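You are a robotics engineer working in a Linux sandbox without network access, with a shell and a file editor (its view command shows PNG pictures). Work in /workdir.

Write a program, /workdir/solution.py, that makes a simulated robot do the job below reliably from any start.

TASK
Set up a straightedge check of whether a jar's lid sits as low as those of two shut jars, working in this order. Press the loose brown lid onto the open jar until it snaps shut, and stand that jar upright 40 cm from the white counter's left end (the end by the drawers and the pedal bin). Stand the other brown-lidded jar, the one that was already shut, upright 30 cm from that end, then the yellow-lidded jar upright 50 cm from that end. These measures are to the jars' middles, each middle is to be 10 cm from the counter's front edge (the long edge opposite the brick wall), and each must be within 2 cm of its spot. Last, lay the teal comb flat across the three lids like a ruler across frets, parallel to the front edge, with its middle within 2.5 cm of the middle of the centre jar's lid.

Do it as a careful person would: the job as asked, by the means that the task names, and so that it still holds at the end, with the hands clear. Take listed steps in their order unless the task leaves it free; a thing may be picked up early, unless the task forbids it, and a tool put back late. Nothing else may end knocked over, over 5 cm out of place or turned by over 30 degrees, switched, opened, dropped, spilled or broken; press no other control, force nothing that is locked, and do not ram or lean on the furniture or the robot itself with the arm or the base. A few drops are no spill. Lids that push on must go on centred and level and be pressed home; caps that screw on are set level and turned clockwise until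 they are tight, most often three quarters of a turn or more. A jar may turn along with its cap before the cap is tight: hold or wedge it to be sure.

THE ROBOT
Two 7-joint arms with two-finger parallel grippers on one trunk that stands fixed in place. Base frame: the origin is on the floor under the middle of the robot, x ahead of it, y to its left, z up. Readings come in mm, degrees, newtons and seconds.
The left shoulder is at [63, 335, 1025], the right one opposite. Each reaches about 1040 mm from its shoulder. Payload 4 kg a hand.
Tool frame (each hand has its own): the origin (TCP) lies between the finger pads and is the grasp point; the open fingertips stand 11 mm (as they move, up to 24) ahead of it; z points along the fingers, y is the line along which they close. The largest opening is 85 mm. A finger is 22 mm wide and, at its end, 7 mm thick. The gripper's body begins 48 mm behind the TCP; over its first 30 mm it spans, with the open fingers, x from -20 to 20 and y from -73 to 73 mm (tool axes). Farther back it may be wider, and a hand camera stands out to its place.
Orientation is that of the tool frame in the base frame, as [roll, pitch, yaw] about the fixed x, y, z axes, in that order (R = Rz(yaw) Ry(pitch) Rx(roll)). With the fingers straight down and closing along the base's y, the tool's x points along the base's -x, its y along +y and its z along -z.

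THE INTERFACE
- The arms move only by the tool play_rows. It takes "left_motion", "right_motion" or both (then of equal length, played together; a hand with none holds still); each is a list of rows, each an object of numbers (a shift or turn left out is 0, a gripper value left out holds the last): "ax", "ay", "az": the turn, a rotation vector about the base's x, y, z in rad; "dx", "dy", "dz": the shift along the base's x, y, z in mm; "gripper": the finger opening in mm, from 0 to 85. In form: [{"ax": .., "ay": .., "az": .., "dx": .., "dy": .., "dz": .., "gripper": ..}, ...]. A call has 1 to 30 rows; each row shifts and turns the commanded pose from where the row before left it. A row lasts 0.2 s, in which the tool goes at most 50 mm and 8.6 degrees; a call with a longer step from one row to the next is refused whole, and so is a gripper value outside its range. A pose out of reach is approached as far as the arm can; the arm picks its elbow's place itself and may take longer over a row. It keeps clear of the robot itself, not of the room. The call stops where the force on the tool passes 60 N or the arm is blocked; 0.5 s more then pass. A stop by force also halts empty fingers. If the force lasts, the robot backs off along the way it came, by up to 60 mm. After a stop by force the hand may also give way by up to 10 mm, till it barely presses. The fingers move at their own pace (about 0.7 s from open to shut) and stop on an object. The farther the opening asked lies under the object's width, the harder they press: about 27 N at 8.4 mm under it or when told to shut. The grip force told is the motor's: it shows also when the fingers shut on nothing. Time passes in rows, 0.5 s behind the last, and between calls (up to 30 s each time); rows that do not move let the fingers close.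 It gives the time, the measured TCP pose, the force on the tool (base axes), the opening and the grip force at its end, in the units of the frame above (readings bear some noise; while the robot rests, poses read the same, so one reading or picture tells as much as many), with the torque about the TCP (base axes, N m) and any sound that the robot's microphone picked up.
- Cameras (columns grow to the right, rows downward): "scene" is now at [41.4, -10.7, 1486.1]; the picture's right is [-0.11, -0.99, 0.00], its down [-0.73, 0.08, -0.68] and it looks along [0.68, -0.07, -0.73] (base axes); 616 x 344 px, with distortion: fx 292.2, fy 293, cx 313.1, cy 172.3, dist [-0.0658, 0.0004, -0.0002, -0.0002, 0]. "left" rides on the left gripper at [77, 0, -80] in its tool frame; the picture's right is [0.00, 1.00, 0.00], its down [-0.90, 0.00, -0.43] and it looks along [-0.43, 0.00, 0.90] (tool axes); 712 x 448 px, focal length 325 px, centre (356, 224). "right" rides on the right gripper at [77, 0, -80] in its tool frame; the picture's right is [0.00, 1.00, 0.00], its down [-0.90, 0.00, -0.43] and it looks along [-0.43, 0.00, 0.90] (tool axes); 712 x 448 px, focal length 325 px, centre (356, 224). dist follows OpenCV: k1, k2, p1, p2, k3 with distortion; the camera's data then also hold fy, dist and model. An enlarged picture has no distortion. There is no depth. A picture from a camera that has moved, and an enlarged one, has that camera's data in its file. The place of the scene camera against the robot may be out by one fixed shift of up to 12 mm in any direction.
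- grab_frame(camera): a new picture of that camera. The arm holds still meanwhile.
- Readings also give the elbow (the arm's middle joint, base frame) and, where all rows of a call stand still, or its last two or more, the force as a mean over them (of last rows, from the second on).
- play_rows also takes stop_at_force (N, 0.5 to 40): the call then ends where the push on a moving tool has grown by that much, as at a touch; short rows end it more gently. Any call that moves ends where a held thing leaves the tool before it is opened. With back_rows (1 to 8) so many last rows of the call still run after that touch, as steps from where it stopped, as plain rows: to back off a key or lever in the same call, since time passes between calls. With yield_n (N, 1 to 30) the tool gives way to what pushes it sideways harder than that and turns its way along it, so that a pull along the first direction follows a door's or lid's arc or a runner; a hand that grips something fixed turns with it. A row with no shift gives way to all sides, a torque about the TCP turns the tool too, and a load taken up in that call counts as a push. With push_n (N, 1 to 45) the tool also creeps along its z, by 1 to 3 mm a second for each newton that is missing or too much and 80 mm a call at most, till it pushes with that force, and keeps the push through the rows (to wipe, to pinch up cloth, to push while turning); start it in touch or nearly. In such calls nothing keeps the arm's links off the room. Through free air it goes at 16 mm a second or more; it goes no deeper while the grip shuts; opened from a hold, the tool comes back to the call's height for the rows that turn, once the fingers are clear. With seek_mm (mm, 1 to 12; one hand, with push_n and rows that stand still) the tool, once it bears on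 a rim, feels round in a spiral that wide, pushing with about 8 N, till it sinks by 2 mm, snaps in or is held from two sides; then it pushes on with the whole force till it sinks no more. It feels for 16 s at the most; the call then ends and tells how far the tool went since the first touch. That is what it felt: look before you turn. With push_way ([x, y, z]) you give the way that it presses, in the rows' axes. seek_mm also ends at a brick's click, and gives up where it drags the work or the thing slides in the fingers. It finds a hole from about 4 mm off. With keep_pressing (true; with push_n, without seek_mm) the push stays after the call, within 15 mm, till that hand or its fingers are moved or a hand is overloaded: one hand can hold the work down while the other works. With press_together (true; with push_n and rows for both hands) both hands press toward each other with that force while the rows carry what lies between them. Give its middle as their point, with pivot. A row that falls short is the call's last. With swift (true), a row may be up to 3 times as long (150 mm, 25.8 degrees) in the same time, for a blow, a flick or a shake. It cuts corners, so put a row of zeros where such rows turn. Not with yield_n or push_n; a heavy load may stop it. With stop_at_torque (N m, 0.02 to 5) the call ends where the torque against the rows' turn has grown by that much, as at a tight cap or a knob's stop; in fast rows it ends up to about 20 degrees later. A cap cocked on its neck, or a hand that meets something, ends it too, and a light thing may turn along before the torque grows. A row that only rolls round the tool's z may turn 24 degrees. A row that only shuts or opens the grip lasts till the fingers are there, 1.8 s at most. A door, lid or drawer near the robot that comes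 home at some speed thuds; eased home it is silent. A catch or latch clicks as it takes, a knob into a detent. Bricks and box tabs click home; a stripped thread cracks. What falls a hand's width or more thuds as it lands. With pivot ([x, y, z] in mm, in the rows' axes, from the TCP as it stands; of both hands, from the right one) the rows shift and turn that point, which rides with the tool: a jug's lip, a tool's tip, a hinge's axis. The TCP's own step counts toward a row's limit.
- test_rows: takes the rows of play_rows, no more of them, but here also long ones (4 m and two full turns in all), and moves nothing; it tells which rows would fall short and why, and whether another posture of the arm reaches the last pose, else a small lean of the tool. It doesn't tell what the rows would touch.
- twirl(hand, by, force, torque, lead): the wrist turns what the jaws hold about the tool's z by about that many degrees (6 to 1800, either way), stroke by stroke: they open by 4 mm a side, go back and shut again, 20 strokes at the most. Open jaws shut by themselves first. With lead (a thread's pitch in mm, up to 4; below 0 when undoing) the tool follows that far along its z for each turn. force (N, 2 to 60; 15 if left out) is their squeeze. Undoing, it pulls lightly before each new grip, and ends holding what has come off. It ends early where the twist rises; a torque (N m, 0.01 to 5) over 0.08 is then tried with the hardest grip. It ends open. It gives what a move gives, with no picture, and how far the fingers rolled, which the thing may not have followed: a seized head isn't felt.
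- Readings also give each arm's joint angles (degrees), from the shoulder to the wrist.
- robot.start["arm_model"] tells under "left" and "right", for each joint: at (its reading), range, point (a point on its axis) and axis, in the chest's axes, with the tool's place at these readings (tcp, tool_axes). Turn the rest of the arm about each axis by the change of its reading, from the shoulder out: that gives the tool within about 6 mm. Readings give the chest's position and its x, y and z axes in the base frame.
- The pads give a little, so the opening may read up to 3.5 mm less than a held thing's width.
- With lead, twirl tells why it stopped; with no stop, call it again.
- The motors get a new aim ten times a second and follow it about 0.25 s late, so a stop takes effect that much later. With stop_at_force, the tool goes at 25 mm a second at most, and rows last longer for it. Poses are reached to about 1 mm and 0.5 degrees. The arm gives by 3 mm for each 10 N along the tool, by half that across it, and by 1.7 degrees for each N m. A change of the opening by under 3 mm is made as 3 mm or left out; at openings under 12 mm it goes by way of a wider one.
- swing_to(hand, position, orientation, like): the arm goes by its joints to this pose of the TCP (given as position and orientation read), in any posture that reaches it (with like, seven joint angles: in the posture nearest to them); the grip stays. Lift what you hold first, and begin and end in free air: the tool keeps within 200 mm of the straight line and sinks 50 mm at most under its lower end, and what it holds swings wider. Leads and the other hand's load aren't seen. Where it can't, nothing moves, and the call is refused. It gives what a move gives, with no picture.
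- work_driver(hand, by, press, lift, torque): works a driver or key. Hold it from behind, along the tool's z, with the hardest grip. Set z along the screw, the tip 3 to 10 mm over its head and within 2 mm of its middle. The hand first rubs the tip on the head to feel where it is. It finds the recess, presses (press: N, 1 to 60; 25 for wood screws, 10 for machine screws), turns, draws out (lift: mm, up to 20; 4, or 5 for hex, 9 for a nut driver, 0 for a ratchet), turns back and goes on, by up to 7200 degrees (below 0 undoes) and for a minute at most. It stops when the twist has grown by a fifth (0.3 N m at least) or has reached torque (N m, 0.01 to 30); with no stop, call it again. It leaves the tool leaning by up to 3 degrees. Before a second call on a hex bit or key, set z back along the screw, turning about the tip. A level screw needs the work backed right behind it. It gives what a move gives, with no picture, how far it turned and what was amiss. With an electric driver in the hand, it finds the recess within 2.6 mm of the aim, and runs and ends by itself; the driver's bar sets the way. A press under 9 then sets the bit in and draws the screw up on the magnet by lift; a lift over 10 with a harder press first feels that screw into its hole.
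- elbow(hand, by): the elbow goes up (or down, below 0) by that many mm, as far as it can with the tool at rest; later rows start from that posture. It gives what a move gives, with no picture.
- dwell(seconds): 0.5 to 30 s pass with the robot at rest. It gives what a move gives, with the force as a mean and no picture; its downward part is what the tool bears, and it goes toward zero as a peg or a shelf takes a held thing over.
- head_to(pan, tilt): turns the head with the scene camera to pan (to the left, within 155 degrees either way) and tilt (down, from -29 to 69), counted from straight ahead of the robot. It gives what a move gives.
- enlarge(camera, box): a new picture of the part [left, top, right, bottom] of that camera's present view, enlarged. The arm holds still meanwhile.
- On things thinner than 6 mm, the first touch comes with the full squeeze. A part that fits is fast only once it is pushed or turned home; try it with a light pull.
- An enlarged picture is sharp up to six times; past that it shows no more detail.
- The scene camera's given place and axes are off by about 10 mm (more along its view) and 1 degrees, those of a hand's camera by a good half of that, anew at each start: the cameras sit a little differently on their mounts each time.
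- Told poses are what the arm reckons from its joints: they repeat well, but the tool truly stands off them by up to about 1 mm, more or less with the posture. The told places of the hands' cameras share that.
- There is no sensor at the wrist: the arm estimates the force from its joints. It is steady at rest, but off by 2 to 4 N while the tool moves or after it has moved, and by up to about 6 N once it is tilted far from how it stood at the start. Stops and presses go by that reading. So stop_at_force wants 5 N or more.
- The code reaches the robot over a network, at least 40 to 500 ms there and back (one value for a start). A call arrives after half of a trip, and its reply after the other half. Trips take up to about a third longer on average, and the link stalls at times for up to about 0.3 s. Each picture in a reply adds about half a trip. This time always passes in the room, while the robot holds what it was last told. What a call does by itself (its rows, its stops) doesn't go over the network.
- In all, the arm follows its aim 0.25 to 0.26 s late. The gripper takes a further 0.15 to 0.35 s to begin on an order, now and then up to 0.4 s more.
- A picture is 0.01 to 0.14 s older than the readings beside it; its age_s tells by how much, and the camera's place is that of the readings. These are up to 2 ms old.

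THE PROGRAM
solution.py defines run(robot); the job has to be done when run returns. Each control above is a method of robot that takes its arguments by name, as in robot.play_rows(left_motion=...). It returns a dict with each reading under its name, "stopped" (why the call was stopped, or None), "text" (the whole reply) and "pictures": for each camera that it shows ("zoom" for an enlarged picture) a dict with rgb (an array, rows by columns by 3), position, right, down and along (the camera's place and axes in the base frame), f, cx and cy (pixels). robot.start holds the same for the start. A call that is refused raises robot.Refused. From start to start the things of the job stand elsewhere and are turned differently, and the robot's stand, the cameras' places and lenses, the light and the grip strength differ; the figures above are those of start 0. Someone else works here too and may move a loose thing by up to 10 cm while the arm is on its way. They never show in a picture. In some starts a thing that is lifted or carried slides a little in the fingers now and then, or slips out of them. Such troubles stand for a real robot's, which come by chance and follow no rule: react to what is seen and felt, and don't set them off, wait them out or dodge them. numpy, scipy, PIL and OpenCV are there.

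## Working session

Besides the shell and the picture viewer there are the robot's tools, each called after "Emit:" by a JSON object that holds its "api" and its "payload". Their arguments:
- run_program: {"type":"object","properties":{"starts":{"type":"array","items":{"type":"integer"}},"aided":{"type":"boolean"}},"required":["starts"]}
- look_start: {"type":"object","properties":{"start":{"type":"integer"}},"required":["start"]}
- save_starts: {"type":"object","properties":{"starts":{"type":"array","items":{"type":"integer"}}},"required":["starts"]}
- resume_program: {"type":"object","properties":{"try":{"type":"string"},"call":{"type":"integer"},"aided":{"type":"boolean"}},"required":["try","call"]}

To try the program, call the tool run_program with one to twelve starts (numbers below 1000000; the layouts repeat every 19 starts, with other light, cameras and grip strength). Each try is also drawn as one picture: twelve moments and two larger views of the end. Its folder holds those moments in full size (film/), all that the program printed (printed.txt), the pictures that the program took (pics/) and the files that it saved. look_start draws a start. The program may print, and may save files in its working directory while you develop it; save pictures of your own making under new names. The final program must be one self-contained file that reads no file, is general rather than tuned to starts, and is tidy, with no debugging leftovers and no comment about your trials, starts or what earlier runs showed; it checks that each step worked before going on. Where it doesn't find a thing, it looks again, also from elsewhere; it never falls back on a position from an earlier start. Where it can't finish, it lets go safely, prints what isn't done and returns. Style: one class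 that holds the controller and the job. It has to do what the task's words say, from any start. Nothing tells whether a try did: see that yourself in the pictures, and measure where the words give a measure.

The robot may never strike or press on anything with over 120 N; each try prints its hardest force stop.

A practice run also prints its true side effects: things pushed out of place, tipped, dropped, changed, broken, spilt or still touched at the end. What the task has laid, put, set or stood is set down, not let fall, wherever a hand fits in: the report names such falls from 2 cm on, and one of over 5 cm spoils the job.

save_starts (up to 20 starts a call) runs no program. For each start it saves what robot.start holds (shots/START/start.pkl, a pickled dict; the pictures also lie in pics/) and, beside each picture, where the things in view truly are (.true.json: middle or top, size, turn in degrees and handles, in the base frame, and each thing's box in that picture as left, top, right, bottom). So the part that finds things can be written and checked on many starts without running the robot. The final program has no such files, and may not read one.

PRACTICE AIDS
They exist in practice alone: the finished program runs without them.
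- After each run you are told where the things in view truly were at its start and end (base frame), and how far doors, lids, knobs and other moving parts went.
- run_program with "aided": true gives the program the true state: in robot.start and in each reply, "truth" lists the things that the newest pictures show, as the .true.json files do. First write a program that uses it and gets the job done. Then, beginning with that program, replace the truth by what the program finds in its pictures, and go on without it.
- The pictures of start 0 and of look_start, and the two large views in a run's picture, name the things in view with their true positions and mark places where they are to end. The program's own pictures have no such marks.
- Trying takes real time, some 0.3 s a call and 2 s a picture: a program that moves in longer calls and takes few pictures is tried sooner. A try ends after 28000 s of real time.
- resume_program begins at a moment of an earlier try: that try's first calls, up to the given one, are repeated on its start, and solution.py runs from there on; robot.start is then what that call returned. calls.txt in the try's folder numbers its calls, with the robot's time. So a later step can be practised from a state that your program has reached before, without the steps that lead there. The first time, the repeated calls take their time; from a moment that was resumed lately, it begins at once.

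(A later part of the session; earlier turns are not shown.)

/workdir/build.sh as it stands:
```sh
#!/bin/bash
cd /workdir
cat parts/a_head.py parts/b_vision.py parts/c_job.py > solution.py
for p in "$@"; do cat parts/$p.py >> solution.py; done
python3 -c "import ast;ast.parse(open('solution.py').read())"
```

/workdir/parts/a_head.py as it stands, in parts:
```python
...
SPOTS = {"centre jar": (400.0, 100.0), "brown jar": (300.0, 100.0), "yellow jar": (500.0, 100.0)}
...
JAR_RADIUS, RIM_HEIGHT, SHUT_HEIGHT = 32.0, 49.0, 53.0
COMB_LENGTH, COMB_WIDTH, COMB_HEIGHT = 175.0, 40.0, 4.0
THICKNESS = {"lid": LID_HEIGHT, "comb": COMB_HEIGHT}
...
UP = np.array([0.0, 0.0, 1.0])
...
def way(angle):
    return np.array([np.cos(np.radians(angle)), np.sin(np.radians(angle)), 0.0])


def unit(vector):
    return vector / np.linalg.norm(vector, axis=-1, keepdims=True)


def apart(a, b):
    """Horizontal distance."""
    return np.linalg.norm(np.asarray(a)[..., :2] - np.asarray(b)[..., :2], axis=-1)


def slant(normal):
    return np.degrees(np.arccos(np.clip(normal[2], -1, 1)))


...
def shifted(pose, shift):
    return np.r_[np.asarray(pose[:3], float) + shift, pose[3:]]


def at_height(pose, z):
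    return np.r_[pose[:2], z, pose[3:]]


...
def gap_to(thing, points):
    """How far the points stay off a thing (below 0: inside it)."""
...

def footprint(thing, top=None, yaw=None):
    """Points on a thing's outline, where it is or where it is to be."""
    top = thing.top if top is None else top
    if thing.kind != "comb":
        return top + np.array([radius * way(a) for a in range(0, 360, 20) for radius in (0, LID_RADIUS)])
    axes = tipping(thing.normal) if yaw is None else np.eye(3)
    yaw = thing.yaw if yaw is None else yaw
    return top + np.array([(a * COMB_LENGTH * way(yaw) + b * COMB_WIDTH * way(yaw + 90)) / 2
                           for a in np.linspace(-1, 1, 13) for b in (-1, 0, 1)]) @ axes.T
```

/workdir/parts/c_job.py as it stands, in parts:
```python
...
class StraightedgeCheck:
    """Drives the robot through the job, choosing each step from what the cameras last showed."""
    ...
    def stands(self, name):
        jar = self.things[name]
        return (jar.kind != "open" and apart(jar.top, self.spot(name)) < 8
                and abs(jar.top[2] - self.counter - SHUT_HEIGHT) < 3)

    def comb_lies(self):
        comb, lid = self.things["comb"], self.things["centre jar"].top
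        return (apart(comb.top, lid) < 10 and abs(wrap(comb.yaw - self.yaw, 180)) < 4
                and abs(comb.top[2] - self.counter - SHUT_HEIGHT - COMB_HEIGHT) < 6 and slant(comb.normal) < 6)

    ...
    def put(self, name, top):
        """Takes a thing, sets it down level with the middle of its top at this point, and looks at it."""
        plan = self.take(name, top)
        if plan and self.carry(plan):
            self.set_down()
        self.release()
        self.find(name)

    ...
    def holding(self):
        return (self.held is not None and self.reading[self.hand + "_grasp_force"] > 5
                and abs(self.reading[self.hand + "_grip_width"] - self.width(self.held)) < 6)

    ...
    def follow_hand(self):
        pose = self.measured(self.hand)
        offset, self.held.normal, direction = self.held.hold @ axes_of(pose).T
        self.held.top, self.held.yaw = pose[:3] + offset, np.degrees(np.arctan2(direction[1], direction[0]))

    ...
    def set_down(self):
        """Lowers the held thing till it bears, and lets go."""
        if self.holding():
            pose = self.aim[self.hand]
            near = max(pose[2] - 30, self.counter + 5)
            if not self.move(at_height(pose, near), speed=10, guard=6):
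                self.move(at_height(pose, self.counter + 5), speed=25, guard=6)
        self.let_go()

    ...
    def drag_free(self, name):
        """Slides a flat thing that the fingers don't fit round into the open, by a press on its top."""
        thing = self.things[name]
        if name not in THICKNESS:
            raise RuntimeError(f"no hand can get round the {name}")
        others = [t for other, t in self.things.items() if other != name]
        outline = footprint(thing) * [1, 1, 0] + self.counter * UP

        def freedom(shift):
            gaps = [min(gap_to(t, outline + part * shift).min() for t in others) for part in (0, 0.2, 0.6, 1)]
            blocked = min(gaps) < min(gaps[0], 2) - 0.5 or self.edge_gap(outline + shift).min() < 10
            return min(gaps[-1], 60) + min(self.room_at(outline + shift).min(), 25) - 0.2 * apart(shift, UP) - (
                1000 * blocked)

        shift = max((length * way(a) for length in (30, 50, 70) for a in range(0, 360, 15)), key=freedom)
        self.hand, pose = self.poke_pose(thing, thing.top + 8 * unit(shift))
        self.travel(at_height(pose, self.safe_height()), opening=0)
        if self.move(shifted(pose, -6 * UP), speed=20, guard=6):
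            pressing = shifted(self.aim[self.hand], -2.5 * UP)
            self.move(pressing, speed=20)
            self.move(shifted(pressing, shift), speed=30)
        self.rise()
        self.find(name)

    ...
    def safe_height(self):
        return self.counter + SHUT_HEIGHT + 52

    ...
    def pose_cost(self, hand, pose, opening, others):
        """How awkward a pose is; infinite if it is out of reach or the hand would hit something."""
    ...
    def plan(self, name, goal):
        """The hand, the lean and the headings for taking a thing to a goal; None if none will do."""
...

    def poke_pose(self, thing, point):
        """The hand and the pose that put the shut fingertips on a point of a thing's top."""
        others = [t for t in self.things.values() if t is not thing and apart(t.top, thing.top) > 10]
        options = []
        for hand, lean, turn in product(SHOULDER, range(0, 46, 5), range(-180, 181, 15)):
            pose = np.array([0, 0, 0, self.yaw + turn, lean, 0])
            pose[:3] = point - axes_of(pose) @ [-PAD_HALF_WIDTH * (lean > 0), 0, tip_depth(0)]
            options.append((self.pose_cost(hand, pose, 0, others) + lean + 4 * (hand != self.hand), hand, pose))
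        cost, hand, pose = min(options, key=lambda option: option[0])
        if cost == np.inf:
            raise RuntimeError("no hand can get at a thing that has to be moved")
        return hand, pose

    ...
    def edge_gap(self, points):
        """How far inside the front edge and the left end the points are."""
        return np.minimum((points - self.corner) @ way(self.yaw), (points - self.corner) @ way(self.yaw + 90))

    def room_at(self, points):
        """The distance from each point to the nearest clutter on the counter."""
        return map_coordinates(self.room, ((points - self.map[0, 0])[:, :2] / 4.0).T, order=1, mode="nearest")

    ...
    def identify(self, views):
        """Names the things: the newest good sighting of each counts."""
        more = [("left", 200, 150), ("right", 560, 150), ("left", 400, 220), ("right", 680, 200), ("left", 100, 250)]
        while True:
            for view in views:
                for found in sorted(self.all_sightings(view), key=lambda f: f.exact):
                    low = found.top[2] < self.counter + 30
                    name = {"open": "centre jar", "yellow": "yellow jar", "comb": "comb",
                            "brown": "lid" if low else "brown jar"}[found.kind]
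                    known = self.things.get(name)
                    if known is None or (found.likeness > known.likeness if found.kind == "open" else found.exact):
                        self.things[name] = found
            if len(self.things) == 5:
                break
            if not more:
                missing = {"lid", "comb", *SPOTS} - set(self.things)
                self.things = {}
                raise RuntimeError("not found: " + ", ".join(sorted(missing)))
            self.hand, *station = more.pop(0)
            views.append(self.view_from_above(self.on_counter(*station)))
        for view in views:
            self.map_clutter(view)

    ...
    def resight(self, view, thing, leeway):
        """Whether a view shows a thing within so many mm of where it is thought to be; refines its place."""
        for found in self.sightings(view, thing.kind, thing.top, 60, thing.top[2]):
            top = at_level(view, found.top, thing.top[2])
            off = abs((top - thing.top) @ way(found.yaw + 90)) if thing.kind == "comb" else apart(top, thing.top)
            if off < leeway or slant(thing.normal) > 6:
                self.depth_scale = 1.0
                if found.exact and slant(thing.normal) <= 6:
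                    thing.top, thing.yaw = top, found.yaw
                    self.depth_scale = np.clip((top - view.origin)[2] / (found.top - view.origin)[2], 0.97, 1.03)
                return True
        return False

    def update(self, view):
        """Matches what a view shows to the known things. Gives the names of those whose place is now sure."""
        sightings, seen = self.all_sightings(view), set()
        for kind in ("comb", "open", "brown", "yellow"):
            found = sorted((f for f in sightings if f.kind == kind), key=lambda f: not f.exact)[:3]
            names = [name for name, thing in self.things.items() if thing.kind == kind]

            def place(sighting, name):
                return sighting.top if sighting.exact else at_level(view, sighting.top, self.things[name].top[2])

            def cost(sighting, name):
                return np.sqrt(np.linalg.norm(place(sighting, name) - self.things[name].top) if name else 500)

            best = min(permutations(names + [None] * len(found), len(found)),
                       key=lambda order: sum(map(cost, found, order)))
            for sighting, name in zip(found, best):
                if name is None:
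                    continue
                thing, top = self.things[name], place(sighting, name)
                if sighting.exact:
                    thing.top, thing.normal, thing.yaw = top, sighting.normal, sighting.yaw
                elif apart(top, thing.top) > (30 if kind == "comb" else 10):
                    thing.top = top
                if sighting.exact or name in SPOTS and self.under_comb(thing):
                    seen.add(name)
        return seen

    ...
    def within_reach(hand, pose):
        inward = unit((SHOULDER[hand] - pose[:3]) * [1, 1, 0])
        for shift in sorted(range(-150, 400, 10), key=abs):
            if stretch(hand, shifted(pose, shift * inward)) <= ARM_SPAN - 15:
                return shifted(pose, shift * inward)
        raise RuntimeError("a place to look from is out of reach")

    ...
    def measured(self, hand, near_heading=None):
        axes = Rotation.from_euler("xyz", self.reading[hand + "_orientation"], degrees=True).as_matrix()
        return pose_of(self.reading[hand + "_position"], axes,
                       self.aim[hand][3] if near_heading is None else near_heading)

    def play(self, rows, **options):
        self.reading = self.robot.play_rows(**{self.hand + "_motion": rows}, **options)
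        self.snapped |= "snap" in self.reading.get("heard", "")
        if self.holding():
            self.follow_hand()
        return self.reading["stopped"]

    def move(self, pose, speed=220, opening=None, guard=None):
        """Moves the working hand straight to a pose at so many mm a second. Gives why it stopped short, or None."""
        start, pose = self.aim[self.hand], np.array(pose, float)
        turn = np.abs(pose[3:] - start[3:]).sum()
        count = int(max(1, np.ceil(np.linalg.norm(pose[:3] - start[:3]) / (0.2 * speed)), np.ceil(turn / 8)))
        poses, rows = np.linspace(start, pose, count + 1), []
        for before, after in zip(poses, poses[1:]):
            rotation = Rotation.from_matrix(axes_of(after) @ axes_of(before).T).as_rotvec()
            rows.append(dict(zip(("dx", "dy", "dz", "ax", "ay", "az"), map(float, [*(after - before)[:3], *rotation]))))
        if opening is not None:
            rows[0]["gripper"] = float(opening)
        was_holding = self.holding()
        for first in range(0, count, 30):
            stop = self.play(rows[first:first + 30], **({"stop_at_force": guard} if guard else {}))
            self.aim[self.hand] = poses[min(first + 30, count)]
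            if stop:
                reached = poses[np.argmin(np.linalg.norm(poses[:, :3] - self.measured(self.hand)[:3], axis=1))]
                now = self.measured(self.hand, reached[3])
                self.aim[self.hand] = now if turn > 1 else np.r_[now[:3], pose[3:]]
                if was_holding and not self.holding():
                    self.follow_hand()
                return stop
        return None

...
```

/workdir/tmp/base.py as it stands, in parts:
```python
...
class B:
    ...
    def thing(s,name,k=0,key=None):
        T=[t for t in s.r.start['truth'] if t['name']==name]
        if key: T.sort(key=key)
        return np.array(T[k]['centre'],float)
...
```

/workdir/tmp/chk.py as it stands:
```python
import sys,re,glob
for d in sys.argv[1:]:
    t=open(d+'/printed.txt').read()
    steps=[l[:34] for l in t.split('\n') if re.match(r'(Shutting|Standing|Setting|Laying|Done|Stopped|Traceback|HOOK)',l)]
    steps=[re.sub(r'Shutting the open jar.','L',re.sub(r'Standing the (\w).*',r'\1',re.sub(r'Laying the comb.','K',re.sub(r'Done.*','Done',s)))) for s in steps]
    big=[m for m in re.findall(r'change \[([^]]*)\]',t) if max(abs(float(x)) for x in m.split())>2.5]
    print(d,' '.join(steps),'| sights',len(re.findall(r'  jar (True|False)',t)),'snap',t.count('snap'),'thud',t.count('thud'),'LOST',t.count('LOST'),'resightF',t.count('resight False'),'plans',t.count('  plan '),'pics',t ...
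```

```bash
cd /workdir; python3 - <<'E'
p='parts/c_job.py'; s=open(p).read()
def rep(a,b):
    global s
    assert s.count(a)==1,(s.count(a),a)
    s=s.replace(a,b)
rep('''                elif apart(top, thing.top) > (30 if kind == "comb" else 10):
                    thing.top = top
''','''                elif misplaced(thing, top) > 12:
                    thing.top, thing.yaw = top, sighting.yaw
''')
rep('''            off = abs((top - thing.top) @ way(found.yaw + 90)) if thing.kind == "comb" else apart(top, thing.top)
            if off < leeway or slant(thing.normal) > 6:
''','''            if misplaced(thing, top) < leeway or slant(thing.normal) > 6:
''')
rep('''            if len(self.things) == 5:
                break
''','''            if len(self.things) == 5 and (self.things["centre jar"].likeness > 0.5 or not more):
                break
''')
rep('''            if stop:
                reached = poses[np.argmin(np.linalg.norm(poses[:, :3] - self.measured(self.hand)[:3], axis=1))]
                now = self.measured(self.hand, reached[3])
                self.aim[self.hand] = now if turn > 1 else np.r_[now[:3], pose[3:]]
''','''            if stop or "out of reach" in self.reading["text"]:
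                reached = poses[np.argmin(np.linalg.norm(poses[:, :3] - self.measured(self.hand)[:3], axis=1))]
                now = self.measured(self.hand, reached[3])
                self.aim[self.hand] = np.r_[now[:3], pose[3:]] if stop and turn < 1 else now
''')
rep('''        pose = self.aim[self.hand]
        if pose[2] < self.safe_height() - 1:
            self.move(at_height(pose, self.safe_height()), speed=120)
''','''        """Raises the working hand clear of the things: straight up, and inward if the arm needs that."""
        height = self.safe_height()
        if self.aim[self.hand][2] < height - 1:
            self.move(at_height(self.aim[self.hand], height), speed=120)
        if self.aim[self.hand][2] < height - 5:
            self.move(self.within_reach(self.hand, at_height(self.aim[self.hand], height)), speed=60)
''')
rep('''self.poke_pose(thing, thing.top + 8 * unit(shift))''','''self.poke_pose(thing, thing.top + 8 * unit(shift), shift)''')
rep('''    def poke_pose(self, thing, point):
        """The hand and the pose that put the shut fingertips on a point of a thing's top."""''','''    def poke_pose(self, thing, point, shift=0.0):
        """The hand and the pose that put the shut fingertips on a point of a thing's top and can slide it."""''')
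rep('''            options.append((self.pose_cost(hand, pose, 0, others) + lean + 4 * (hand != self.hand), hand, pose))
''','''            cost = max(self.pose_cost(hand, end, 0, others) for end in (pose, shifted(pose, shift)))
            options.append((cost + lean + 4 * (hand != self.hand), hand, pose))
''')
open(p,'w').write(s)
p='parts/a_head.py'; s=open(p).read()
rep('''def footprint(''','''def misplaced(thing, top):
    """How far a sighting lies off a thing's known place; a part of the comb tells that only across it."""
    if thing.kind != "comb":
        return apart(top, thing.top)
    offset = top - thing.top
    return max(abs(offset @ way(thing.yaw + 90)), abs(offset @ way(thing.yaw)) - 0.7 * COMB_LENGTH)


def footprint(''')
open(p,'w').write(s)
E
cat > parts/x_hook.py <<'E'

import copy
class Hook(Dev):
    MOVES, SLIPS = 2, 3
    def __init__(s, robot):
        super().__init__(robot); s.rng=np.random.default_rng(int(robot.start['pictures']['scene']['rgb'].sum())+SEED); s.secret=False
        s.moves,s.slips=s.MOVES,s.SLIPS; s.spin=0
    def width(s,thing): return 64 if thing.kind=='open' else super().width(thing)
    def set_down(s):
        if s.secret and s.spin and s.holding():
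            s.move(s.aim[s.hand]+[0,0,0,s.spin,0,0],speed=50)
        super().set_down()
    def next_step(s):
        todo=['lid','centre jar'] if 'lid' in s.things else [n for n in SPOTS if not s.stands(n)][:1] or ([] if s.comb_lies() else ['comb'])
        if todo and s.moves and s.rng.random()<0.4:
            name=s.rng.choice(todo) if s.rng.random()<0.7 else s.rng.choice(list(s.things))
            t=s.things[name]; old=copy.copy(t); others=[o for o in s.things.values() if o is not t]
            for _ in range(200):
                top=at_height(t.top+s.rng.uniform(40,100)*way(s.rng.uniform(0,360)),s.counter+THICKNESS.get(name,RIM_HEIGHT if t.kind=='open' else SHUT_HEIGHT))
                o=footprint(t,top,s.yaw)*[1,1,0]+s.counter*UP
                if min(gap_to(x,o).min() for x in others)>8 and s.edge_gap(o).min()>10 and s.room_at(o).min()>8 and s.plan_ok(name,top): break
            else: top=None
            if top is not None:
                s.moves-=1; s.secret=True; s.spin=0
                print('HOOK move',name[:6],np.round(top-t.top)[:2]); s.put(name,top); s.secret=False
                s.things[name].top,s.things[name].yaw=old.top,old.yaw; print('HOOKED')
        return super().next_step()
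    def plan_ok(s,name,top): return StraightedgeCheck.plan(s,name,top) is not None
    def move(s,pose,speed=220,opening=None,guard=None):
        a=s.aim[s.hand]; pose=np.array(pose,float)
        if not s.secret and s.slips and s.holding() and not guard and apart(a,pose)>25 and s.rng.random()<{'comb':.6,'brown':.25}.get(s.held.kind,.2):
            s.slips-=1; f=s.rng.uniform(0.1,1)
            print('HOOK slip',s.held.kind,'%.2f'%f)
            super().move(a+f*(pose-a),speed); s.play([{'gripper':min(s.width(s.held)+8,85)}]); s.follow_hand()
            s.play([{'gripper':s.width(s.held)-12}])
            return 'left the tool'
        return super().move(pose,speed,opening,guard)
SEED=0
def run(robot):
    Hook(robot).run()
E
./build.sh z_dev x_hook
```

```text
(no output)
```

Emit:
{"api": "run_program", "payload": {"starts": [8,9,10,11,14,16], "aided": true}}

```text
start 8: the program ran to its end; ended at 324 s after 234 calls; force stops 0; side effects: none; picture: runs/013_start8/film.png
truly, at the start (base frame, mm): body butter jar middle [474.0, 50.0, 925.0], turned -45.0 degrees; counter front strip top [629.0, -92.0, 900.0], turned -45.0 degrees; body butter jar middle [700.0, -261.0, 925.0], turned -45.0 degrees; clay mask jar middle [785.0, -162.0, 925.0], turned -45.0 degrees; comb middle [666.0, 12.0, 902.0], turned -45.0 degrees; lid middle [403.0, 120.0, 905.0], turned -45.0 degrees; kitchen scale tare button middle [561.0, 208.0, 919.0], slid to -0.0 (shut 0.0, open 2.0); kitchen scale middle [583.0, 308.0, 909.0], turned -45.0 degrees; hand mirror middle [707.0, 206.0, 906.0], turned 48.0 degrees; top drawer middle [675.0, 117.0, 750.0], slid to -0.0 (shut 0.0, open 485.0)
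truly, at the end (base frame, mm): body butter jar middle [600.0, -107.0, 925.0], turned -46.0 degrees; body butter jar middle [529.0, -36.0, 925.0], turned -23.0 degrees; clay mask jar middle [670.0, -176.0, 925.0], turned -45.0 degrees; comb middle [604.0, -109.0, 955.0], turned -45.0 degrees; lid middle [600.0, -107.0, 948.0], turned -46.0 degrees; kitchen scale middle [583.0, 308.0, 909.0], turned -45.0 degrees; spray bottle trigger middle [709.0, 506.0, 1125.0], turned to -0.0 degrees (shut 0.0, open 20.0); kitchen scale tare button middle [561.0, 208.0, 919.0], slid to -0.0 (shut 0.0, open 2.0)
truly, parts that move: kitchen scale tare button slides from 0 (shut) to 2 (open) mm: -0 at the start, -0 to -0 on the way, -0 at the end; top drawer slides from 0 (shut) to 485 (open) mm: -0 at the start, -0 to -0 on the way, -0 at the end; spray bottle trigger turns from 0 (shut) to 20 (open) degrees: -0 at the start, -0 to -0 on the way, -0 at the end; second drawer slides from 0 (shut) to 485 (open) mm: 0 at the start, 0 to 0 on the way, 0 at the end

start 9: the program ran to its end; ended at 295 s after 156 calls; force stops 0; side effects: none; picture: runs/013_start9/film.png
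truly, at the start (base frame, mm): body butter jar middle [474.0, 50.0, 925.0], turned -45.0 degrees; counter front strip top [629.0, -92.0, 900.0], turned -45.0 degrees; body butter jar middle [700.0, -261.0, 925.0], turned -45.0 degrees; clay mask jar middle [785.0, -162.0, 925.0], turned -45.0 degrees; comb middle [663.0, 13.0, 902.0], turned -45.0 degrees; lid middle [403.0, 120.0, 905.0], turned -45.0 degrees; kitchen scale tare button middle [561.0, 208.0, 919.0], slid to -0.0 (shut 0.0, open 2.0); kitchen scale middle [583.0, 308.0, 909.0], turned -45.0 degrees; hand mirror middle [707.0, 206.0, 906.0], turned 48.0 degrees
truly, at the end (base frame, mm): body butter jar middle [598.0, -107.0, 925.0], turned -45.0 degrees; body butter jar middle [528.0, -36.0, 925.0], turned -45.0 degrees; clay mask jar middle [671.0, -177.0, 925.0], turned -45.0 degrees; comb middle [600.0, -103.0, 955.0], turned -44.0 degrees; lid middle [598.0, -107.0, 948.0], turned -45.0 degrees; kitchen scale middle [583.0, 308.0, 909.0], turned -45.0 degrees; spray bottle trigger middle [709.0, 506.0, 1125.0], turned to -0.0 degrees (shut 0.0, open 20.0); kitchen scale tare button middle [561.0, 208.0, 919.0], slid to -0.0 (shut 0.0, open 2.0)
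truly, parts that move: kitchen scale tare button slides from 0 (shut) to 2 (open) mm: -0 at the start, -0 to -0 on the way, -0 at the end; spray bottle trigger turns from 0 (shut) to 20 (open) degrees: -0 at the start, -0 to -0 on the way, -0 at the end; outlet switch turns from -12 (shut) to 12 (open) degrees: -12 at the start, -12 to -12 on the way, -12 at the end; second drawer slides from 0 (shut) to 485 (open) mm: 0 at the start, 0 to 0 on the way, 0 at the end

start 10: the program ran to its end; ended at 258 s after 174 calls; force stops 0; side effects: none; picture: runs/013_start10/film.png
truly, at the start (base frame, mm): body butter jar middle [465.0, 46.0, 925.0], turned -40.0 degrees; counter front strip top [629.0, -92.0, 900.0], turned -45.0 degrees; body butter jar middle [700.0, -261.0, 925.0], turned -45.0 degrees; clay mask jar middle [785.0, -162.0, 925.0], turned -45.0 degrees; comb middle [672.0, -7.0, 902.0], turned -45.0 degrees; lid middle [403.0, 120.0, 905.0], turned -45.0 degrees; kitchen scale tare button middle [561.0, 208.0, 919.0], slid to -0.0 (shut 0.0, open 2.0); kitchen scale middle [583.0, 308.0, 909.0], turned -45.0 degrees; lid middle [700.0, -261.0, 948.0], turned -45.0 degrees; hand mirror middle [707.0, 206.0, 906.0], turned 48.0 degrees; lid middle [785.0, -162.0, 948.0], turned -45.0 degrees
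truly, at the end (base frame, mm): body butter jar middle [601.0, -106.0, 925.0], turned -42.0 degrees; body butter jar middle [527.0, -36.0, 925.0], turned -45.0 degrees; clay mask jar middle [670.0, -176.0, 925.0], turned -45.0 degrees; comb middle [601.0, -107.0, 955.0], turned -45.0 degrees; lid middle [601.0, -106.0, 948.0], turned -44.0 degrees; kitchen scale middle [584.0, 308.0, 909.0], turned -45.0 degrees; spray bottle trigger middle [709.0, 506.0, 1125.0], turned to -0.0 degrees (shut 0.0, open 20.0); kitchen scale tare button middle [561.0, 209.0, 919.0], slid to -0.0 (shut 0.0, open 2.0)
truly, parts that move: kitchen scale tare button slides from 0 (shut) to 2 (open) mm: -0 at the start, -0 to -0 on the way, -0 at the end; spray bottle trigger turns from 0 (shut) to 20 (open) degrees: -0 at the start, -0 to -0 on the way, -0 at the end; outlet switch turns from -12 (shut) to 12 (open) degrees: -12 at the start, -12 to -12 on the way, -12 at the end; second drawer slides from 0 (shut) to 485 (open) mm: 0 at the start, 0 to 0 on the way, 0 at the end

start 11: the program ran to its end; ended at 151 s after 79 calls; force stops 0; side effects: none; picture: runs/013_start11/film.png
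truly, at the start (base frame, mm): body butter jar middle [422.0, 55.0, 925.0], turned -97.0 degrees; counter front strip top [559.0, -92.0, 900.0], turned -45.0 degrees; body butter jar middle [629.0, -261.0, 925.0], turned -45.0 degrees; clay mask jar middle [714.0, -162.0, 925.0], turned -45.0 degrees; comb middle [620.0, -12.0, 902.0], turned -45.0 degrees; lid middle [332.0, 120.0, 905.0], turned -45.0 degrees; kitchen scale tare button middle [491.0, 208.0, 919.0], slid to -0.0 (shut 0.0, open 2.0); lid middle [629.0, -261.0, 948.0], turned -45.0 degrees; kitchen scale middle [513.0, 308.0, 909.0], turned -45.0 degrees; lid middle [714.0, -162.0, 948.0], turned -45.0 degrees; hand mirror middle [636.0, 205.0, 906.0], turned 48.0 degrees
truly, at the end (base frame, mm): body butter jar middle [496.0, 103.0, 925.0], turned -91.0 degrees; counter front strip top [559.0, -92.0, 900.0], turned -45.0 degrees; comb middle [620.0, -12.0, 902.0], turned -45.0 degrees; lid middle [458.0, 65.0, 930.0], turned -46.0 degrees; kitchen scale tare button middle [491.0, 208.0, 919.0], slid to -0.0 (shut 0.0, open 2.0); kitchen scale middle [513.0, 308.0, 909.0], turned -45.0 degrees; hand mirror middle [636.0, 205.0, 906.0], turned 48.0 degrees; spray bottle trigger middle [638.0, 506.0, 1125.0], turned to -0.0 degrees (shut 0.0, open 20.0); spray bottle middle [668.0, 485.0, 1035.0], turned -35.0 degrees; hairbrush middle [870.0, 121.0, 920.0], turned -45.0 degrees
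truly, parts that move: kitchen scale tare button slides from 0 (shut) to 2 (open) mm: -0 at the start, -0 to -0 on the way, -0 at the end; spray bottle trigger turns from 0 (shut) to 20 (open) degrees: -0 at the start, -0 to -0 on the way, -0 at the end; outlet switch turns from -12 (shut) to 12 (open) degrees: -12 at the start, -12 to -12 on the way, -12 at the end

start 14: the program ran to its end; ended at 141 s after 64 calls; force stops 0; side effects: cream jar/cap on the floor; picture: runs/013_start14/film.png
truly, at the start (base frame, mm): body butter jar middle [438.0, 85.0, 925.0], turned -45.0 degrees; counter front strip top [594.0, -56.0, 900.0], turned -45.0 degrees; body butter jar middle [665.0, -226.0, 925.0], turned -45.0 degrees; clay mask jar middle [750.0, -127.0, 925.0], turned -45.0 degrees; comb middle [643.0, 9.0, 902.0], turned -45.0 degrees; lid middle [368.0, 156.0, 905.0], turned -45.0 degrees; lid middle [665.0, -226.0, 948.0], turned -45.0 degrees; kitchen scale tare button middle [526.0, 243.0, 919.0], slid to -0.0 (shut 0.0, open 2.0); lid middle [750.0, -127.0, 948.0], turned -45.0 degrees; kitchen scale middle [548.0, 343.0, 909.0], turned -45.0 degrees
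truly, at the end (base frame, mm): body butter jar middle [346.0, 65.0, 925.0], turned -42.0 degrees; counter front strip top [594.0, -56.0, 900.0], turned -45.0 degrees; body butter jar middle [665.0, -226.0, 925.0], turned -45.0 degrees; clay mask jar middle [750.0, -127.0, 925.0], turned -45.0 degrees; comb middle [643.0, 9.0, 902.0], turned -45.0 degrees; kitchen scale middle [548.0, 343.0, 909.0], turned -45.0 degrees; kitchen scale tare button middle [526.0, 243.0, 919.0], slid to -0.0 (shut 0.0, open 2.0); spray bottle trigger middle [673.0, 541.0, 1125.0], turned to -0.0 degrees (shut 0.0, open 20.0)
truly, parts that move: kitchen scale tare button slides from 0 (shut) to 2 (open) mm: -0 at the start, -0 to -0 on the way, -0 at the end; spray bottle trigger turns from 0 (shut) to 20 (open) degrees: -0 at the start, -0 to -0 on the way, -0 at the end; outlet switch turns from -12 (shut) to 12 (open) degrees: -12 at the start, -12 to -12 on the way, -12 at the end; second drawer slides from 0 (shut) to 485 (open) mm: 0 at the start, 0 to 0 on the way, 0 at the end

start 16: the program ran to its end; ended at 342 s after 245 calls; force stops 0; side effects: none; picture: runs/013_start16/film.png
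truly, at the start (base frame, mm): body butter jar middle [424.0, 116.0, 925.0], turned 54.0 degrees; counter front strip top [559.0, -21.0, 900.0], turned -45.0 degrees; body butter jar middle [629.0, -191.0, 925.0], turned -45.0 degrees; clay mask jar middle [714.0, -92.0, 925.0], turned -45.0 degrees; comb middle [601.0, 50.0, 902.0], turned -45.0 degrees; lid middle [332.0, 191.0, 905.0], turned -45.0 degrees; kitchen scale tare button middle [491.0, 279.0, 919.0], slid to -0.0 (shut 0.0, open 2.0); lid middle [629.0, -191.0, 948.0], turned -45.0 degrees; kitchen scale middle [513.0, 379.0, 909.0], turned -45.0 degrees; hand mirror middle [636.0, 276.0, 906.0], turned 48.0 degrees
truly, at the end (base frame, mm): body butter jar middle [531.0, -35.0, 925.0], turned 54.0 degrees; body butter jar middle [460.0, 35.0, 925.0], turned -75.0 degrees; clay mask jar middle [602.0, -107.0, 925.0], turned -44.0 degrees; comb middle [530.0, -35.0, 955.0], turned -45.0 degrees; lid middle [531.0, -35.0, 948.0], turned -44.0 degrees; kitchen scale middle [513.0, 379.0, 909.0], turned -45.0 degrees; kitchen scale tare button middle [491.0, 279.0, 919.0], slid to -0.0 (shut 0.0, open 2.0); spray bottle trigger middle [638.0, 576.0, 1125.0], turned to -0.0 degrees (shut 0.0, open 20.0); spray bottle middle [668.0, 555.0, 1035.0], turned -35.0 degrees
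truly, parts that move: kitchen scale tare button slides from 0 (shut) to 2 (open) mm: -0 at the start, -0 to -0 on the way, -0 at the end; spray bottle trigger turns from 0 (shut) to 20 (open) degrees: -0 at the start, -0 to -0 on the way, -0 at the end; outlet switch turns from -12 (shut) to 12 (open) degrees: -12 at the start, -12 to -12 on the way, -12 at the end; second drawer slides from 0 (shut) to 485 (open) mm: 0 at the start, 0 to 0 on the way, 0 at the end
```

```bash
cd /workdir; python3 tmp/chk.py runs/013_* | sed 's/ HOOKED//g'; for s in 11 14; do echo == $s; awk '/HOOK|Shutting/{f=1} f{print}' runs/013_start$s/printed.txt | grep -v -E '^\s*$' | awk '/HOOK slip/{g=1} g' | cut -c1-130 | head -40; done
```

```text
runs/013_start10 HOOK move lid [53. 83.] L c b y K Done | sights 1 snap 1 thud 0 LOST 0 resightF 1 plans 9 pics 53 slides []
runs/013_start11 HOOK move lid [-35. -71.] L HOOK slip brown 1.00 L Stopped: a place to look from is o Traceback (most recent call last): Traceback (most recent call last): | sights 4 snap 0 thud 0 LOST 1 resightF 1 plans 4 pics 26 slides []
runs/013_start14 L HOOK slip brown 0.85 Stopped: the lid is not to be foun | sights 4 snap 0 thud 1 LOST 1 resightF 0 plans 1 pics 23 slides []
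runs/013_start16 L HOOK slip brown 1.00 L HOOK move centre [-50. -83.] c HOOK move brown  [94.  5.] b y HOOK slip yellow 0.43 y HOOK slip yellow 0.11 y K Done | sights 5 snap 1 thud 0 LOST 1 resightF 0 plans 12 pics 72 slides []
runs/013_start8 L HOOK move brown  [-43.  72.] c HOOK slip brown 0.57 c HOOK slip brown 0.58 c HOOK move brown  [ 27. -32.] b HOOK slip brown 0.13 b y K Done | sights 1 snap 1 thud 0 LOST 0 resightF 0 plans 11 pics 67 slides []
runs/013_start9 L c HOOK move brown  [ 78. -59.] b y K HOOK slip comb 0.96 Done | sights 1 snap 1 thud 0 LOST 0 resightF 0 plans 7 pics 45 slides []
== 11
HOOK slip brown 1.00
   t=126.8 r [452.9, 60.1, 976.7, 44.8, 0.2, -0.1] Fz=0.7 w=71.9 g=23.9    
   t=128.2 r [453.1, 60.2, 976.8, 44.8, 0.1, -0.1] Fz=1.1 w=80.0 g=0.1    
   t=129.6 r [453.1, 60.2, 976.7, 44.8, 0.1, -0.1] Fz=1.0 w=60.0 g=0.0    
  held: LOST
  jar False  [496.7 103.8 948.7] sl 0.0 err(0.7 0.8 -0.3)
  jar False  [496.7 103.8 948.7] sl 0.0 err(0.7 0.8 -0.3)
  jar False  [496.7 103.8 948.7] sl 0.0 err(0.7 0.8 -0.3)
  jar False  [496.7 103.8 948.7] sl 0.0 err(0.7 0.8 -0.3)
   t=131.1 r [453.1, 60.1, 976.7, 44.8, 0.1, -0.1] Fz=1.0 w=84.7 g=0.1    
   t=132.3 r [452.9, 60.3, 1004.8, 44.8, 0.2, 0.0] Fz=-0.3 w=84.7 g=0.0    
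   t=133.7 r [434.6, 42.7, 1065.5, 45.2, 22.1, 0.1] Fz=0.1 w=84.7 g=0.1    
   PIC 22 right ['shut_jar', 'find', 'view_from_above']
  seen: comb err(0.9 0.1 -0.3 yaw -0.1) | centre err(-0.6 1.6 -0.3) | lid err(-2.2 -2.2 -27.8 truetilt 47)
   t=136.2 r [477.8, 87.5, 1065.6, 45.1, 21.8, 0.2] Fz=-0.8 w=84.7 g=0.0    
   PIC 23 right ['shut_jar', 'find', 'view_from_above']
  seen: comb err(0.8 0.3 -0.3 yaw 0.0) | centre err(-0.5 1.6 -0.3)
Shutting the open jar.
  plan lid ('right', 0, 45, 45, 0, [[456.0, 63.0, 975.0], [496.0, 105.0, 975.0]])
   t=140.2 r [452.1, 59.2, 1004.5, 44.6, 47.2, 0.7] Fz=-0.9 w=84.7 g=0.0    
   PIC 24 right ['next_step', 'shut_jar', 'take']
  seen: centre err(-0.9 0.6 -0.3) | lid err(1.8 1.1 -27.3 truetilt 47)
   t=144.6 r [459.4, 65.6, 1003.8, 44.8, -19.3, 0.5] Fz=1.2 w=84.7 g=0.0    ['right hand out of reach, approached as far as the ar
   t=148.3 r [450.9, 56.6, 960.9, 45.0, -25.3, 1.0] Fz=0.2 w=84.7 g=0.1 {'stop_at_force': 6}   
   PIC 25 right ['shut_jar', 'take', 'lower_around']
  resight False  [459.8  66.1 932.7] sl 40.0 err(1.8 1.1 -27.3 truetilt 47)
   t=149.8 r [449.8, 56.4, 967.0, 44.9, -24.8, 0.6] Fz=0.4 w=84.7 g=0.0    ['right hand out of reach, approached as far as the arm
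Stopped: a place to look from is out of reach. Not done: shutting the open jar, standing the centre jar, standing the brown jar, s
   t=150.8 r [449.8, 55.3, 972.0, 44.9, -24.8, 0.6] Fz=0.0 w=84.7 g=0.1    ['right hand out of reach, approached as far as the arm
Traceback (most recent call last):
  File "solution.py", line 1296, in run
    try: super().run()
         ~~~~~~~~~~~^^
  File "solution.py", line 522, in run
    self.withdraw()
    ~~~~~~~~~~~~~^^
  File "solution.py", line 1237, in withdraw
    self.release()
    ~~~~~~~~~~~~^^
  File "solution.py", line 789, in release
== 14
HOOK slip brown 0.85
   t=95.0 r [322.4, 32.6, 976.6, 59.9, -0.2, 0.0] Fz=0.3 w=71.3 g=39.8    
   t=96.5 r [322.6, 33.0, 976.8, 59.9, -0.2, 0.0] Fz=0.9 w=79.9 g=0.0   thud 
   t=98.1 r [322.6, 33.1, 976.8, 59.9, -0.2, 0.0] Fz=0.8 w=60.0 g=0.0    
  held: LOST
  jar False  [345.9  64.6 948.8] sl 0.0 err(-0.1 -0.4 -0.2)
  jar False  [345.9  64.6 948.8] sl 0.0 err(-0.1 -0.4 -0.2)
  jar False  [345.9  64.6 948.8] sl 0.0 err(-0.1 -0.4 -0.2)
  jar False  [345.9  64.6 948.8] sl 0.0 err(-0.1 -0.4 -0.2)
   t=99.5 r [322.6, 33.1, 976.8, 59.9, -0.2, 0.0] Fz=0.8 w=85.2 g=0.0    
   t=100.8 r [322.7, 32.9, 1004.9, 60.0, -0.1, 0.0] Fz=-0.1 w=85.2 g=0.1    
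   t=102.5 r [307.9, 11.2, 1065.0, 54.8, 22.1, -0.2] Fz=-0.1 w=85.2 g=0.0    
   PIC 16 right ['shut_jar', 'find', 'view_from_above']
  seen: centre err(-0.9 -0.4 -0.2)
   t=107.1 r [279.2, -460.4, 1150.0, 20.2, 0.4, 0.1] Fz=0.5 w=85.2 g=0.0    
   PIC 17 scene ['shut_jar', 'find', 'head_sightings']
   t=111.2 l [345.7, 89.8, 1114.9, -40.7, 21.9, -0.2] Fz=-0.2 w=85.2 g=0.1    
   PIC 18 left ['shut_jar', 'find', 'view_from_above']
  seen: centre err(-0.3 -0.4 -0.2)
   t=115.0 l [435.8, 115.1, 1114.8, -30.7, 22.1, 0.1] Fz=-0.4 w=85.2 g=0.1    
   PIC 19 left ['shut_jar', 'find', 'view_from_above']
  seen: centre err(1.3 -0.9 -0.2)
   t=119.8 l [278.3, 460.0, 1149.7, -20.1, -0.0, -0.2] Fz=-2.0 w=85.2 g=0.0    
   t=123.3 r [614.7, -39.9, 1114.1, 28.3, 21.8, -0.1] Fz=0.6 w=85.2 g=0.0    
   PIC 20 right ['shut_jar', 'find', 'view_from_above']
  seen: yellow err(-0.8 -0.7 -0.2) | comb err(-0.8 -0.9 -0.2 yaw 0.3)
   t=126.6 r [739.8, -189.8, 1113.6, 11.9, 21.9, 0.3] Fz=-0.1 w=85.2 g=0.2    
   PIC 21 right ['shut_jar', 'find', 'view_from_above']
  seen: brown  err(-0.8 -0.8 -0.2) | yellow err(-0.9 -0.4 -0.2)
   t=131.2 r [278.4, -460.5, 1149.4, 19.9, 0.4, -0.2] Fz=2.0 w=85.2 g=0.0    
   t=135.2 l [667.7, 133.1, 1116.3, -18.5, 22.0, -0.2] Fz=-1.7 w=85.2 g=0.1    
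   PIC 22 left ['shut_jar', 'find', 'view_from_above']
  seen: yellow err(-0.8 -2.0 -0.2) | comb err(-1.6 -0.2 -0.2 yaw 0.7)
Stopped: the lid is not to be found lying or standing the right way up. Not done: shutting the open jar, standing the centre jar, 
   t=140.6 l [279.2, 459.8, 1150.0, -19.9, 0.3, 0.0] Fz=-1.2 w=85.2 g=0.2    
```

View /workdir/runs/013_start11/film.png

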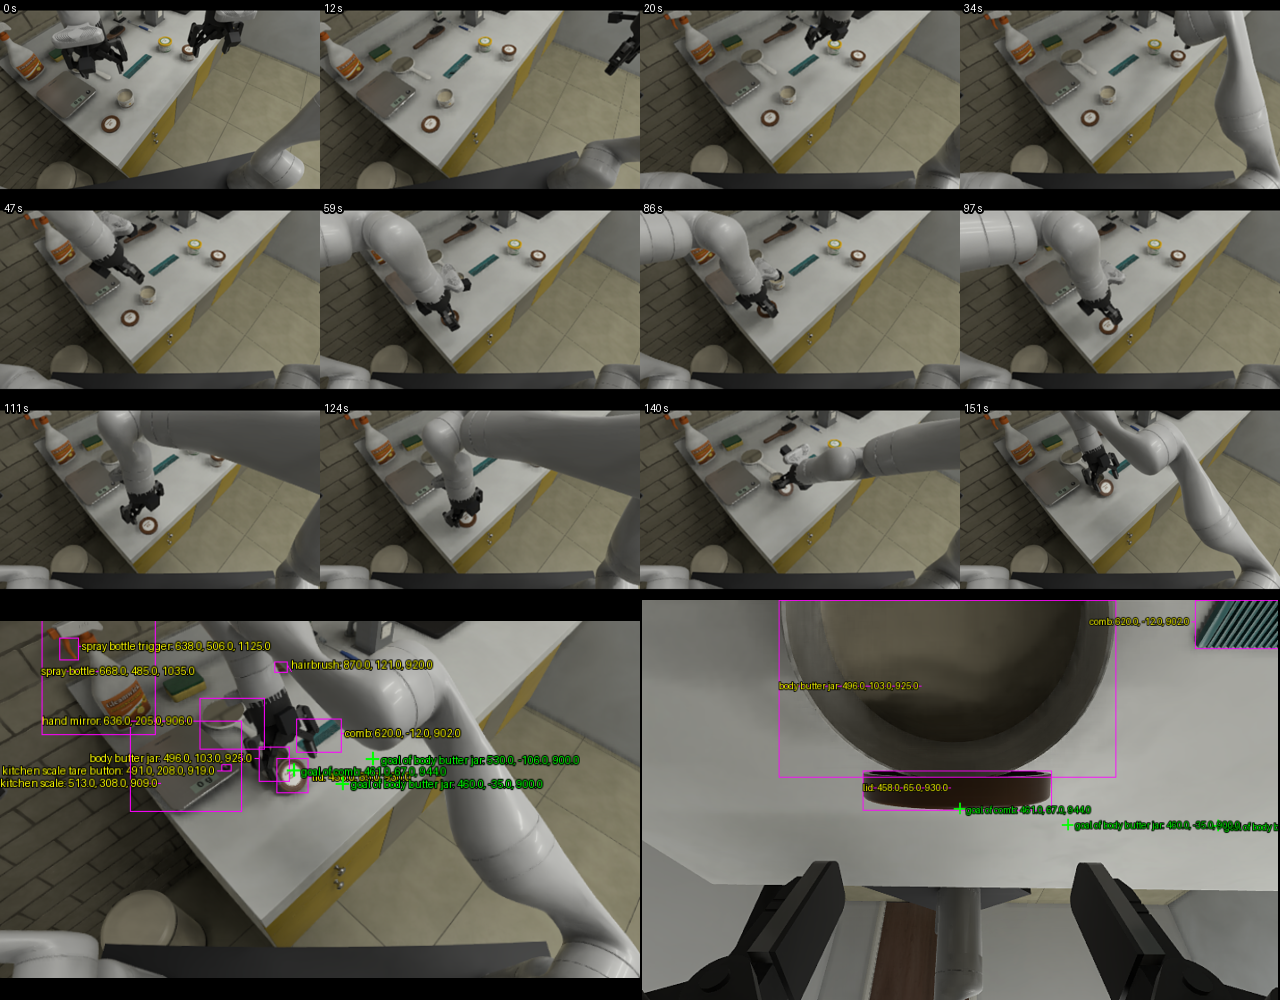

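```bash
cd /workdir; awk '/HOOK/{f=1} f{print} /Standing/{exit}' runs/013_start10/printed.txt | grep -v PIC | cut -c1-125 | head -48
```

```text
HOOK move lid [53. 83.]
  plan lid ('left', 0, -30, -30, 0, [[403.0, 120.0, 976.0], [456.0, 203.0, 976.0]])
   t=65.8 l [402.5, 119.3, 1006.2, -29.9, -0.2, 0.0] Fz=0.4 w=85.1 g=0.0    
  seen: lid err(0.3 -0.4 1.0) | centre err(0.7 -0.4 0.5)
   t=67.5 l [402.5, 119.3, 1006.2, -30.1, -0.2, 0.1] Fz=0.4 w=85.1 g=0.1    
   t=72.3 l [403.0, 118.9, 910.8, -30.1, -0.2, 0.0] Fz=2.4 w=85.1 g=0.4 {'stop_at_force': 6} stopped in row 20 (left hand): t
   t=73.1 l [402.8, 119.0, 916.2, -30.1, -0.2, 0.1] Fz=0.0 w=85.1 g=0.0    
  resight True  [403.2 120.3 910. ] sl 0.0 err(0.2 0.3 1.0)
   t=75.6 l [402.3, 119.5, 916.4, -30.1, -0.1, 0.0] Fz=2.7 w=71.3 g=43.6    
   t=76.6 l [402.4, 119.6, 933.7, -30.1, -0.2, 0.1] Fz=-0.2 w=71.3 g=43.8    
  held:  [402.1 119.8 927.5] sl 0.1 err(0.1 -0.2 0.5) change [-0.6  0.3  0.2]
   t=78.3 l [401.6, 119.9, 982.2, -30.1, -0.2, 0.1] Fz=0.0 w=71.3 g=43.6    
   t=79.9 l [455.6, 202.9, 981.9, -30.1, -0.2, 0.0] Fz=-0.6 w=71.3 g=44.1    
  held:  [455.3 202.8 975.6] sl 0.1 err(0.3 -0.2 0.6) change [ 0.  -0.2 -0. ]
   t=81.0 l [455.6, 203.1, 981.7, -30.1, -0.2, 0.1] Fz=-0.1 w=71.3 g=43.6    
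   t=84.0 l [455.7, 202.7, 923.7, -30.1, -0.2, 0.1] Fz=0.2 w=71.3 g=43.8 {'stop_at_force': 6}   
   t=85.9 l [455.9, 203.1, 916.5, -30.1, -0.2, 0.0] Fz=1.9 w=71.3 g=43.7 {'stop_at_force': 6} stopped in row 6 (left hand): t
   t=87.2 l [455.5, 202.8, 916.4, -30.1, -0.2, 0.0] Fz=1.1 w=84.9 g=0.0    
   t=88.6 l [455.2, 203.1, 1006.0, -30.1, -0.1, 0.1] Fz=-0.6 w=85.1 g=0.1    
   t=90.3 l [431.0, 211.0, 1066.9, -18.8, 22.2, 0.0] Fz=0.1 w=85.1 g=0.0    
  seen: lid err(0.4 -0.6 1.0) | centre err(-1.0 -1.0 0.5)
HOOKED
Shutting the open jar.
  plan lid ('left', 0, -30, -30, 0, [[403.0, 120.0, 976.0], [464.0, 45.0, 976.0]])
   t=94.0 l [402.6, 120.4, 1005.3, -29.8, -0.1, -0.1] Fz=0.9 w=85.1 g=0.1    
  seen: lid err(0.8 -0.7 1.0) | centre err(0.5 0.1 0.5)
  plan lid ('left', 0, 0, 0, 0, [[456.0, 202.0, 976.0], [464.0, 45.0, 976.0]])
   t=97.0 l [455.8, 203.4, 1005.2, 0.0, -0.2, -0.2] Fz=-0.4 w=85.1 g=0.0    
  seen: lid err(0.5 -0.5 1.0)
   t=98.5 l [455.6, 203.0, 1005.3, -0.1, -0.1, -0.1] Fz=-0.4 w=85.1 g=0.1    
   t=103.4 l [455.5, 203.1, 911.0, -0.1, -0.1, 0.0] Fz=0.6 w=85.1 g=0.2 {'stop_at_force': 6} stopped in row 20 (left hand): t
   t=104.2 l [455.1, 203.5, 916.0, -0.1, -0.1, -0.1] Fz=-0.3 w=85.1 g=0.1    
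  resight True  [455.2 203.  910. ] sl 0.0 err(0.2 0.0 1.0)
   t=105.7 l [455.3, 203.6, 916.3, -0.1, -0.1, -0.1] Fz=0.5 w=72.0 g=45.2    
   t=106.7 l [455.1, 203.4, 933.9, -0.1, -0.1, -0.1] Fz=-0.2 w=72.0 g=45.3    
  held:  [455.3 203.1 927.6] sl 0.0 err(-0.7 0.1 0.6) change [ 0.3 -0.3 -0. ]
   t=108.2 l [454.6, 203.0, 977.3, -0.1, -0.1, -0.2] Fz=0.1 w=72.0 g=44.3    
   t=110.2 l [402.5, 46.2, 977.4, -0.1, -0.1, -0.1] Fz=0.2 w=72.0 g=44.6    
  held:  [402.2  45.8 971. ] sl 0.0 err(0.2 -0.2 -0.0) change [-0.6 -0.1 -0.1]
  jar True  [465.3  46.1 949.5] sl 0.0 err(0.3 0.1 0.5)
   t=112.4 l [464.9, 46.3, 977.5, -0.1, -0.1, -0.1] Fz=-0.8 w=72.0 g=44.8    
  held:  [465.   45.9 971.1] sl 0.0 err(0.0 -0.1 0.1) change [0.5 0.  0. ]
   t=113.8 l [455.4, 52.9, 978.1, 0.5, 10.3, -7.8] Fz=0.2 w=72.0 g=45.4    
   t=115.2 l [454.9, 52.8, 968.0, 0.5, 10.2, -7.7] Fz=0.0 w=72.0 g=45.1 {'stop_at_force': 12}   
   t=117.1 l [464.1, 46.7, 968.3, 0.5, 10.2, -7.7] Fz=0.1 w=72.0 g=44.4 {'stop_at_force': 12}   
   t=120.1 l [471.0, 41.2, 961.7, -0.2, -0.3, -0.2] Fz=-0.8 w=72.0 g=44.2 {'stop_at_force': 12}   
   t=121.8 l [470.8, 41.1, 960.9, -0.2, -0.2, -0.2] Fz=0.9 w=72.0 g=44.9 {'stop_at_force': 7} stopped in row 5 (left hand): t
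   t=122.8 l [470.9, 41.1, 960.6, -0.2, 0.1, -0.3] Fz=10.0 w=72.0 g=44.7    
```

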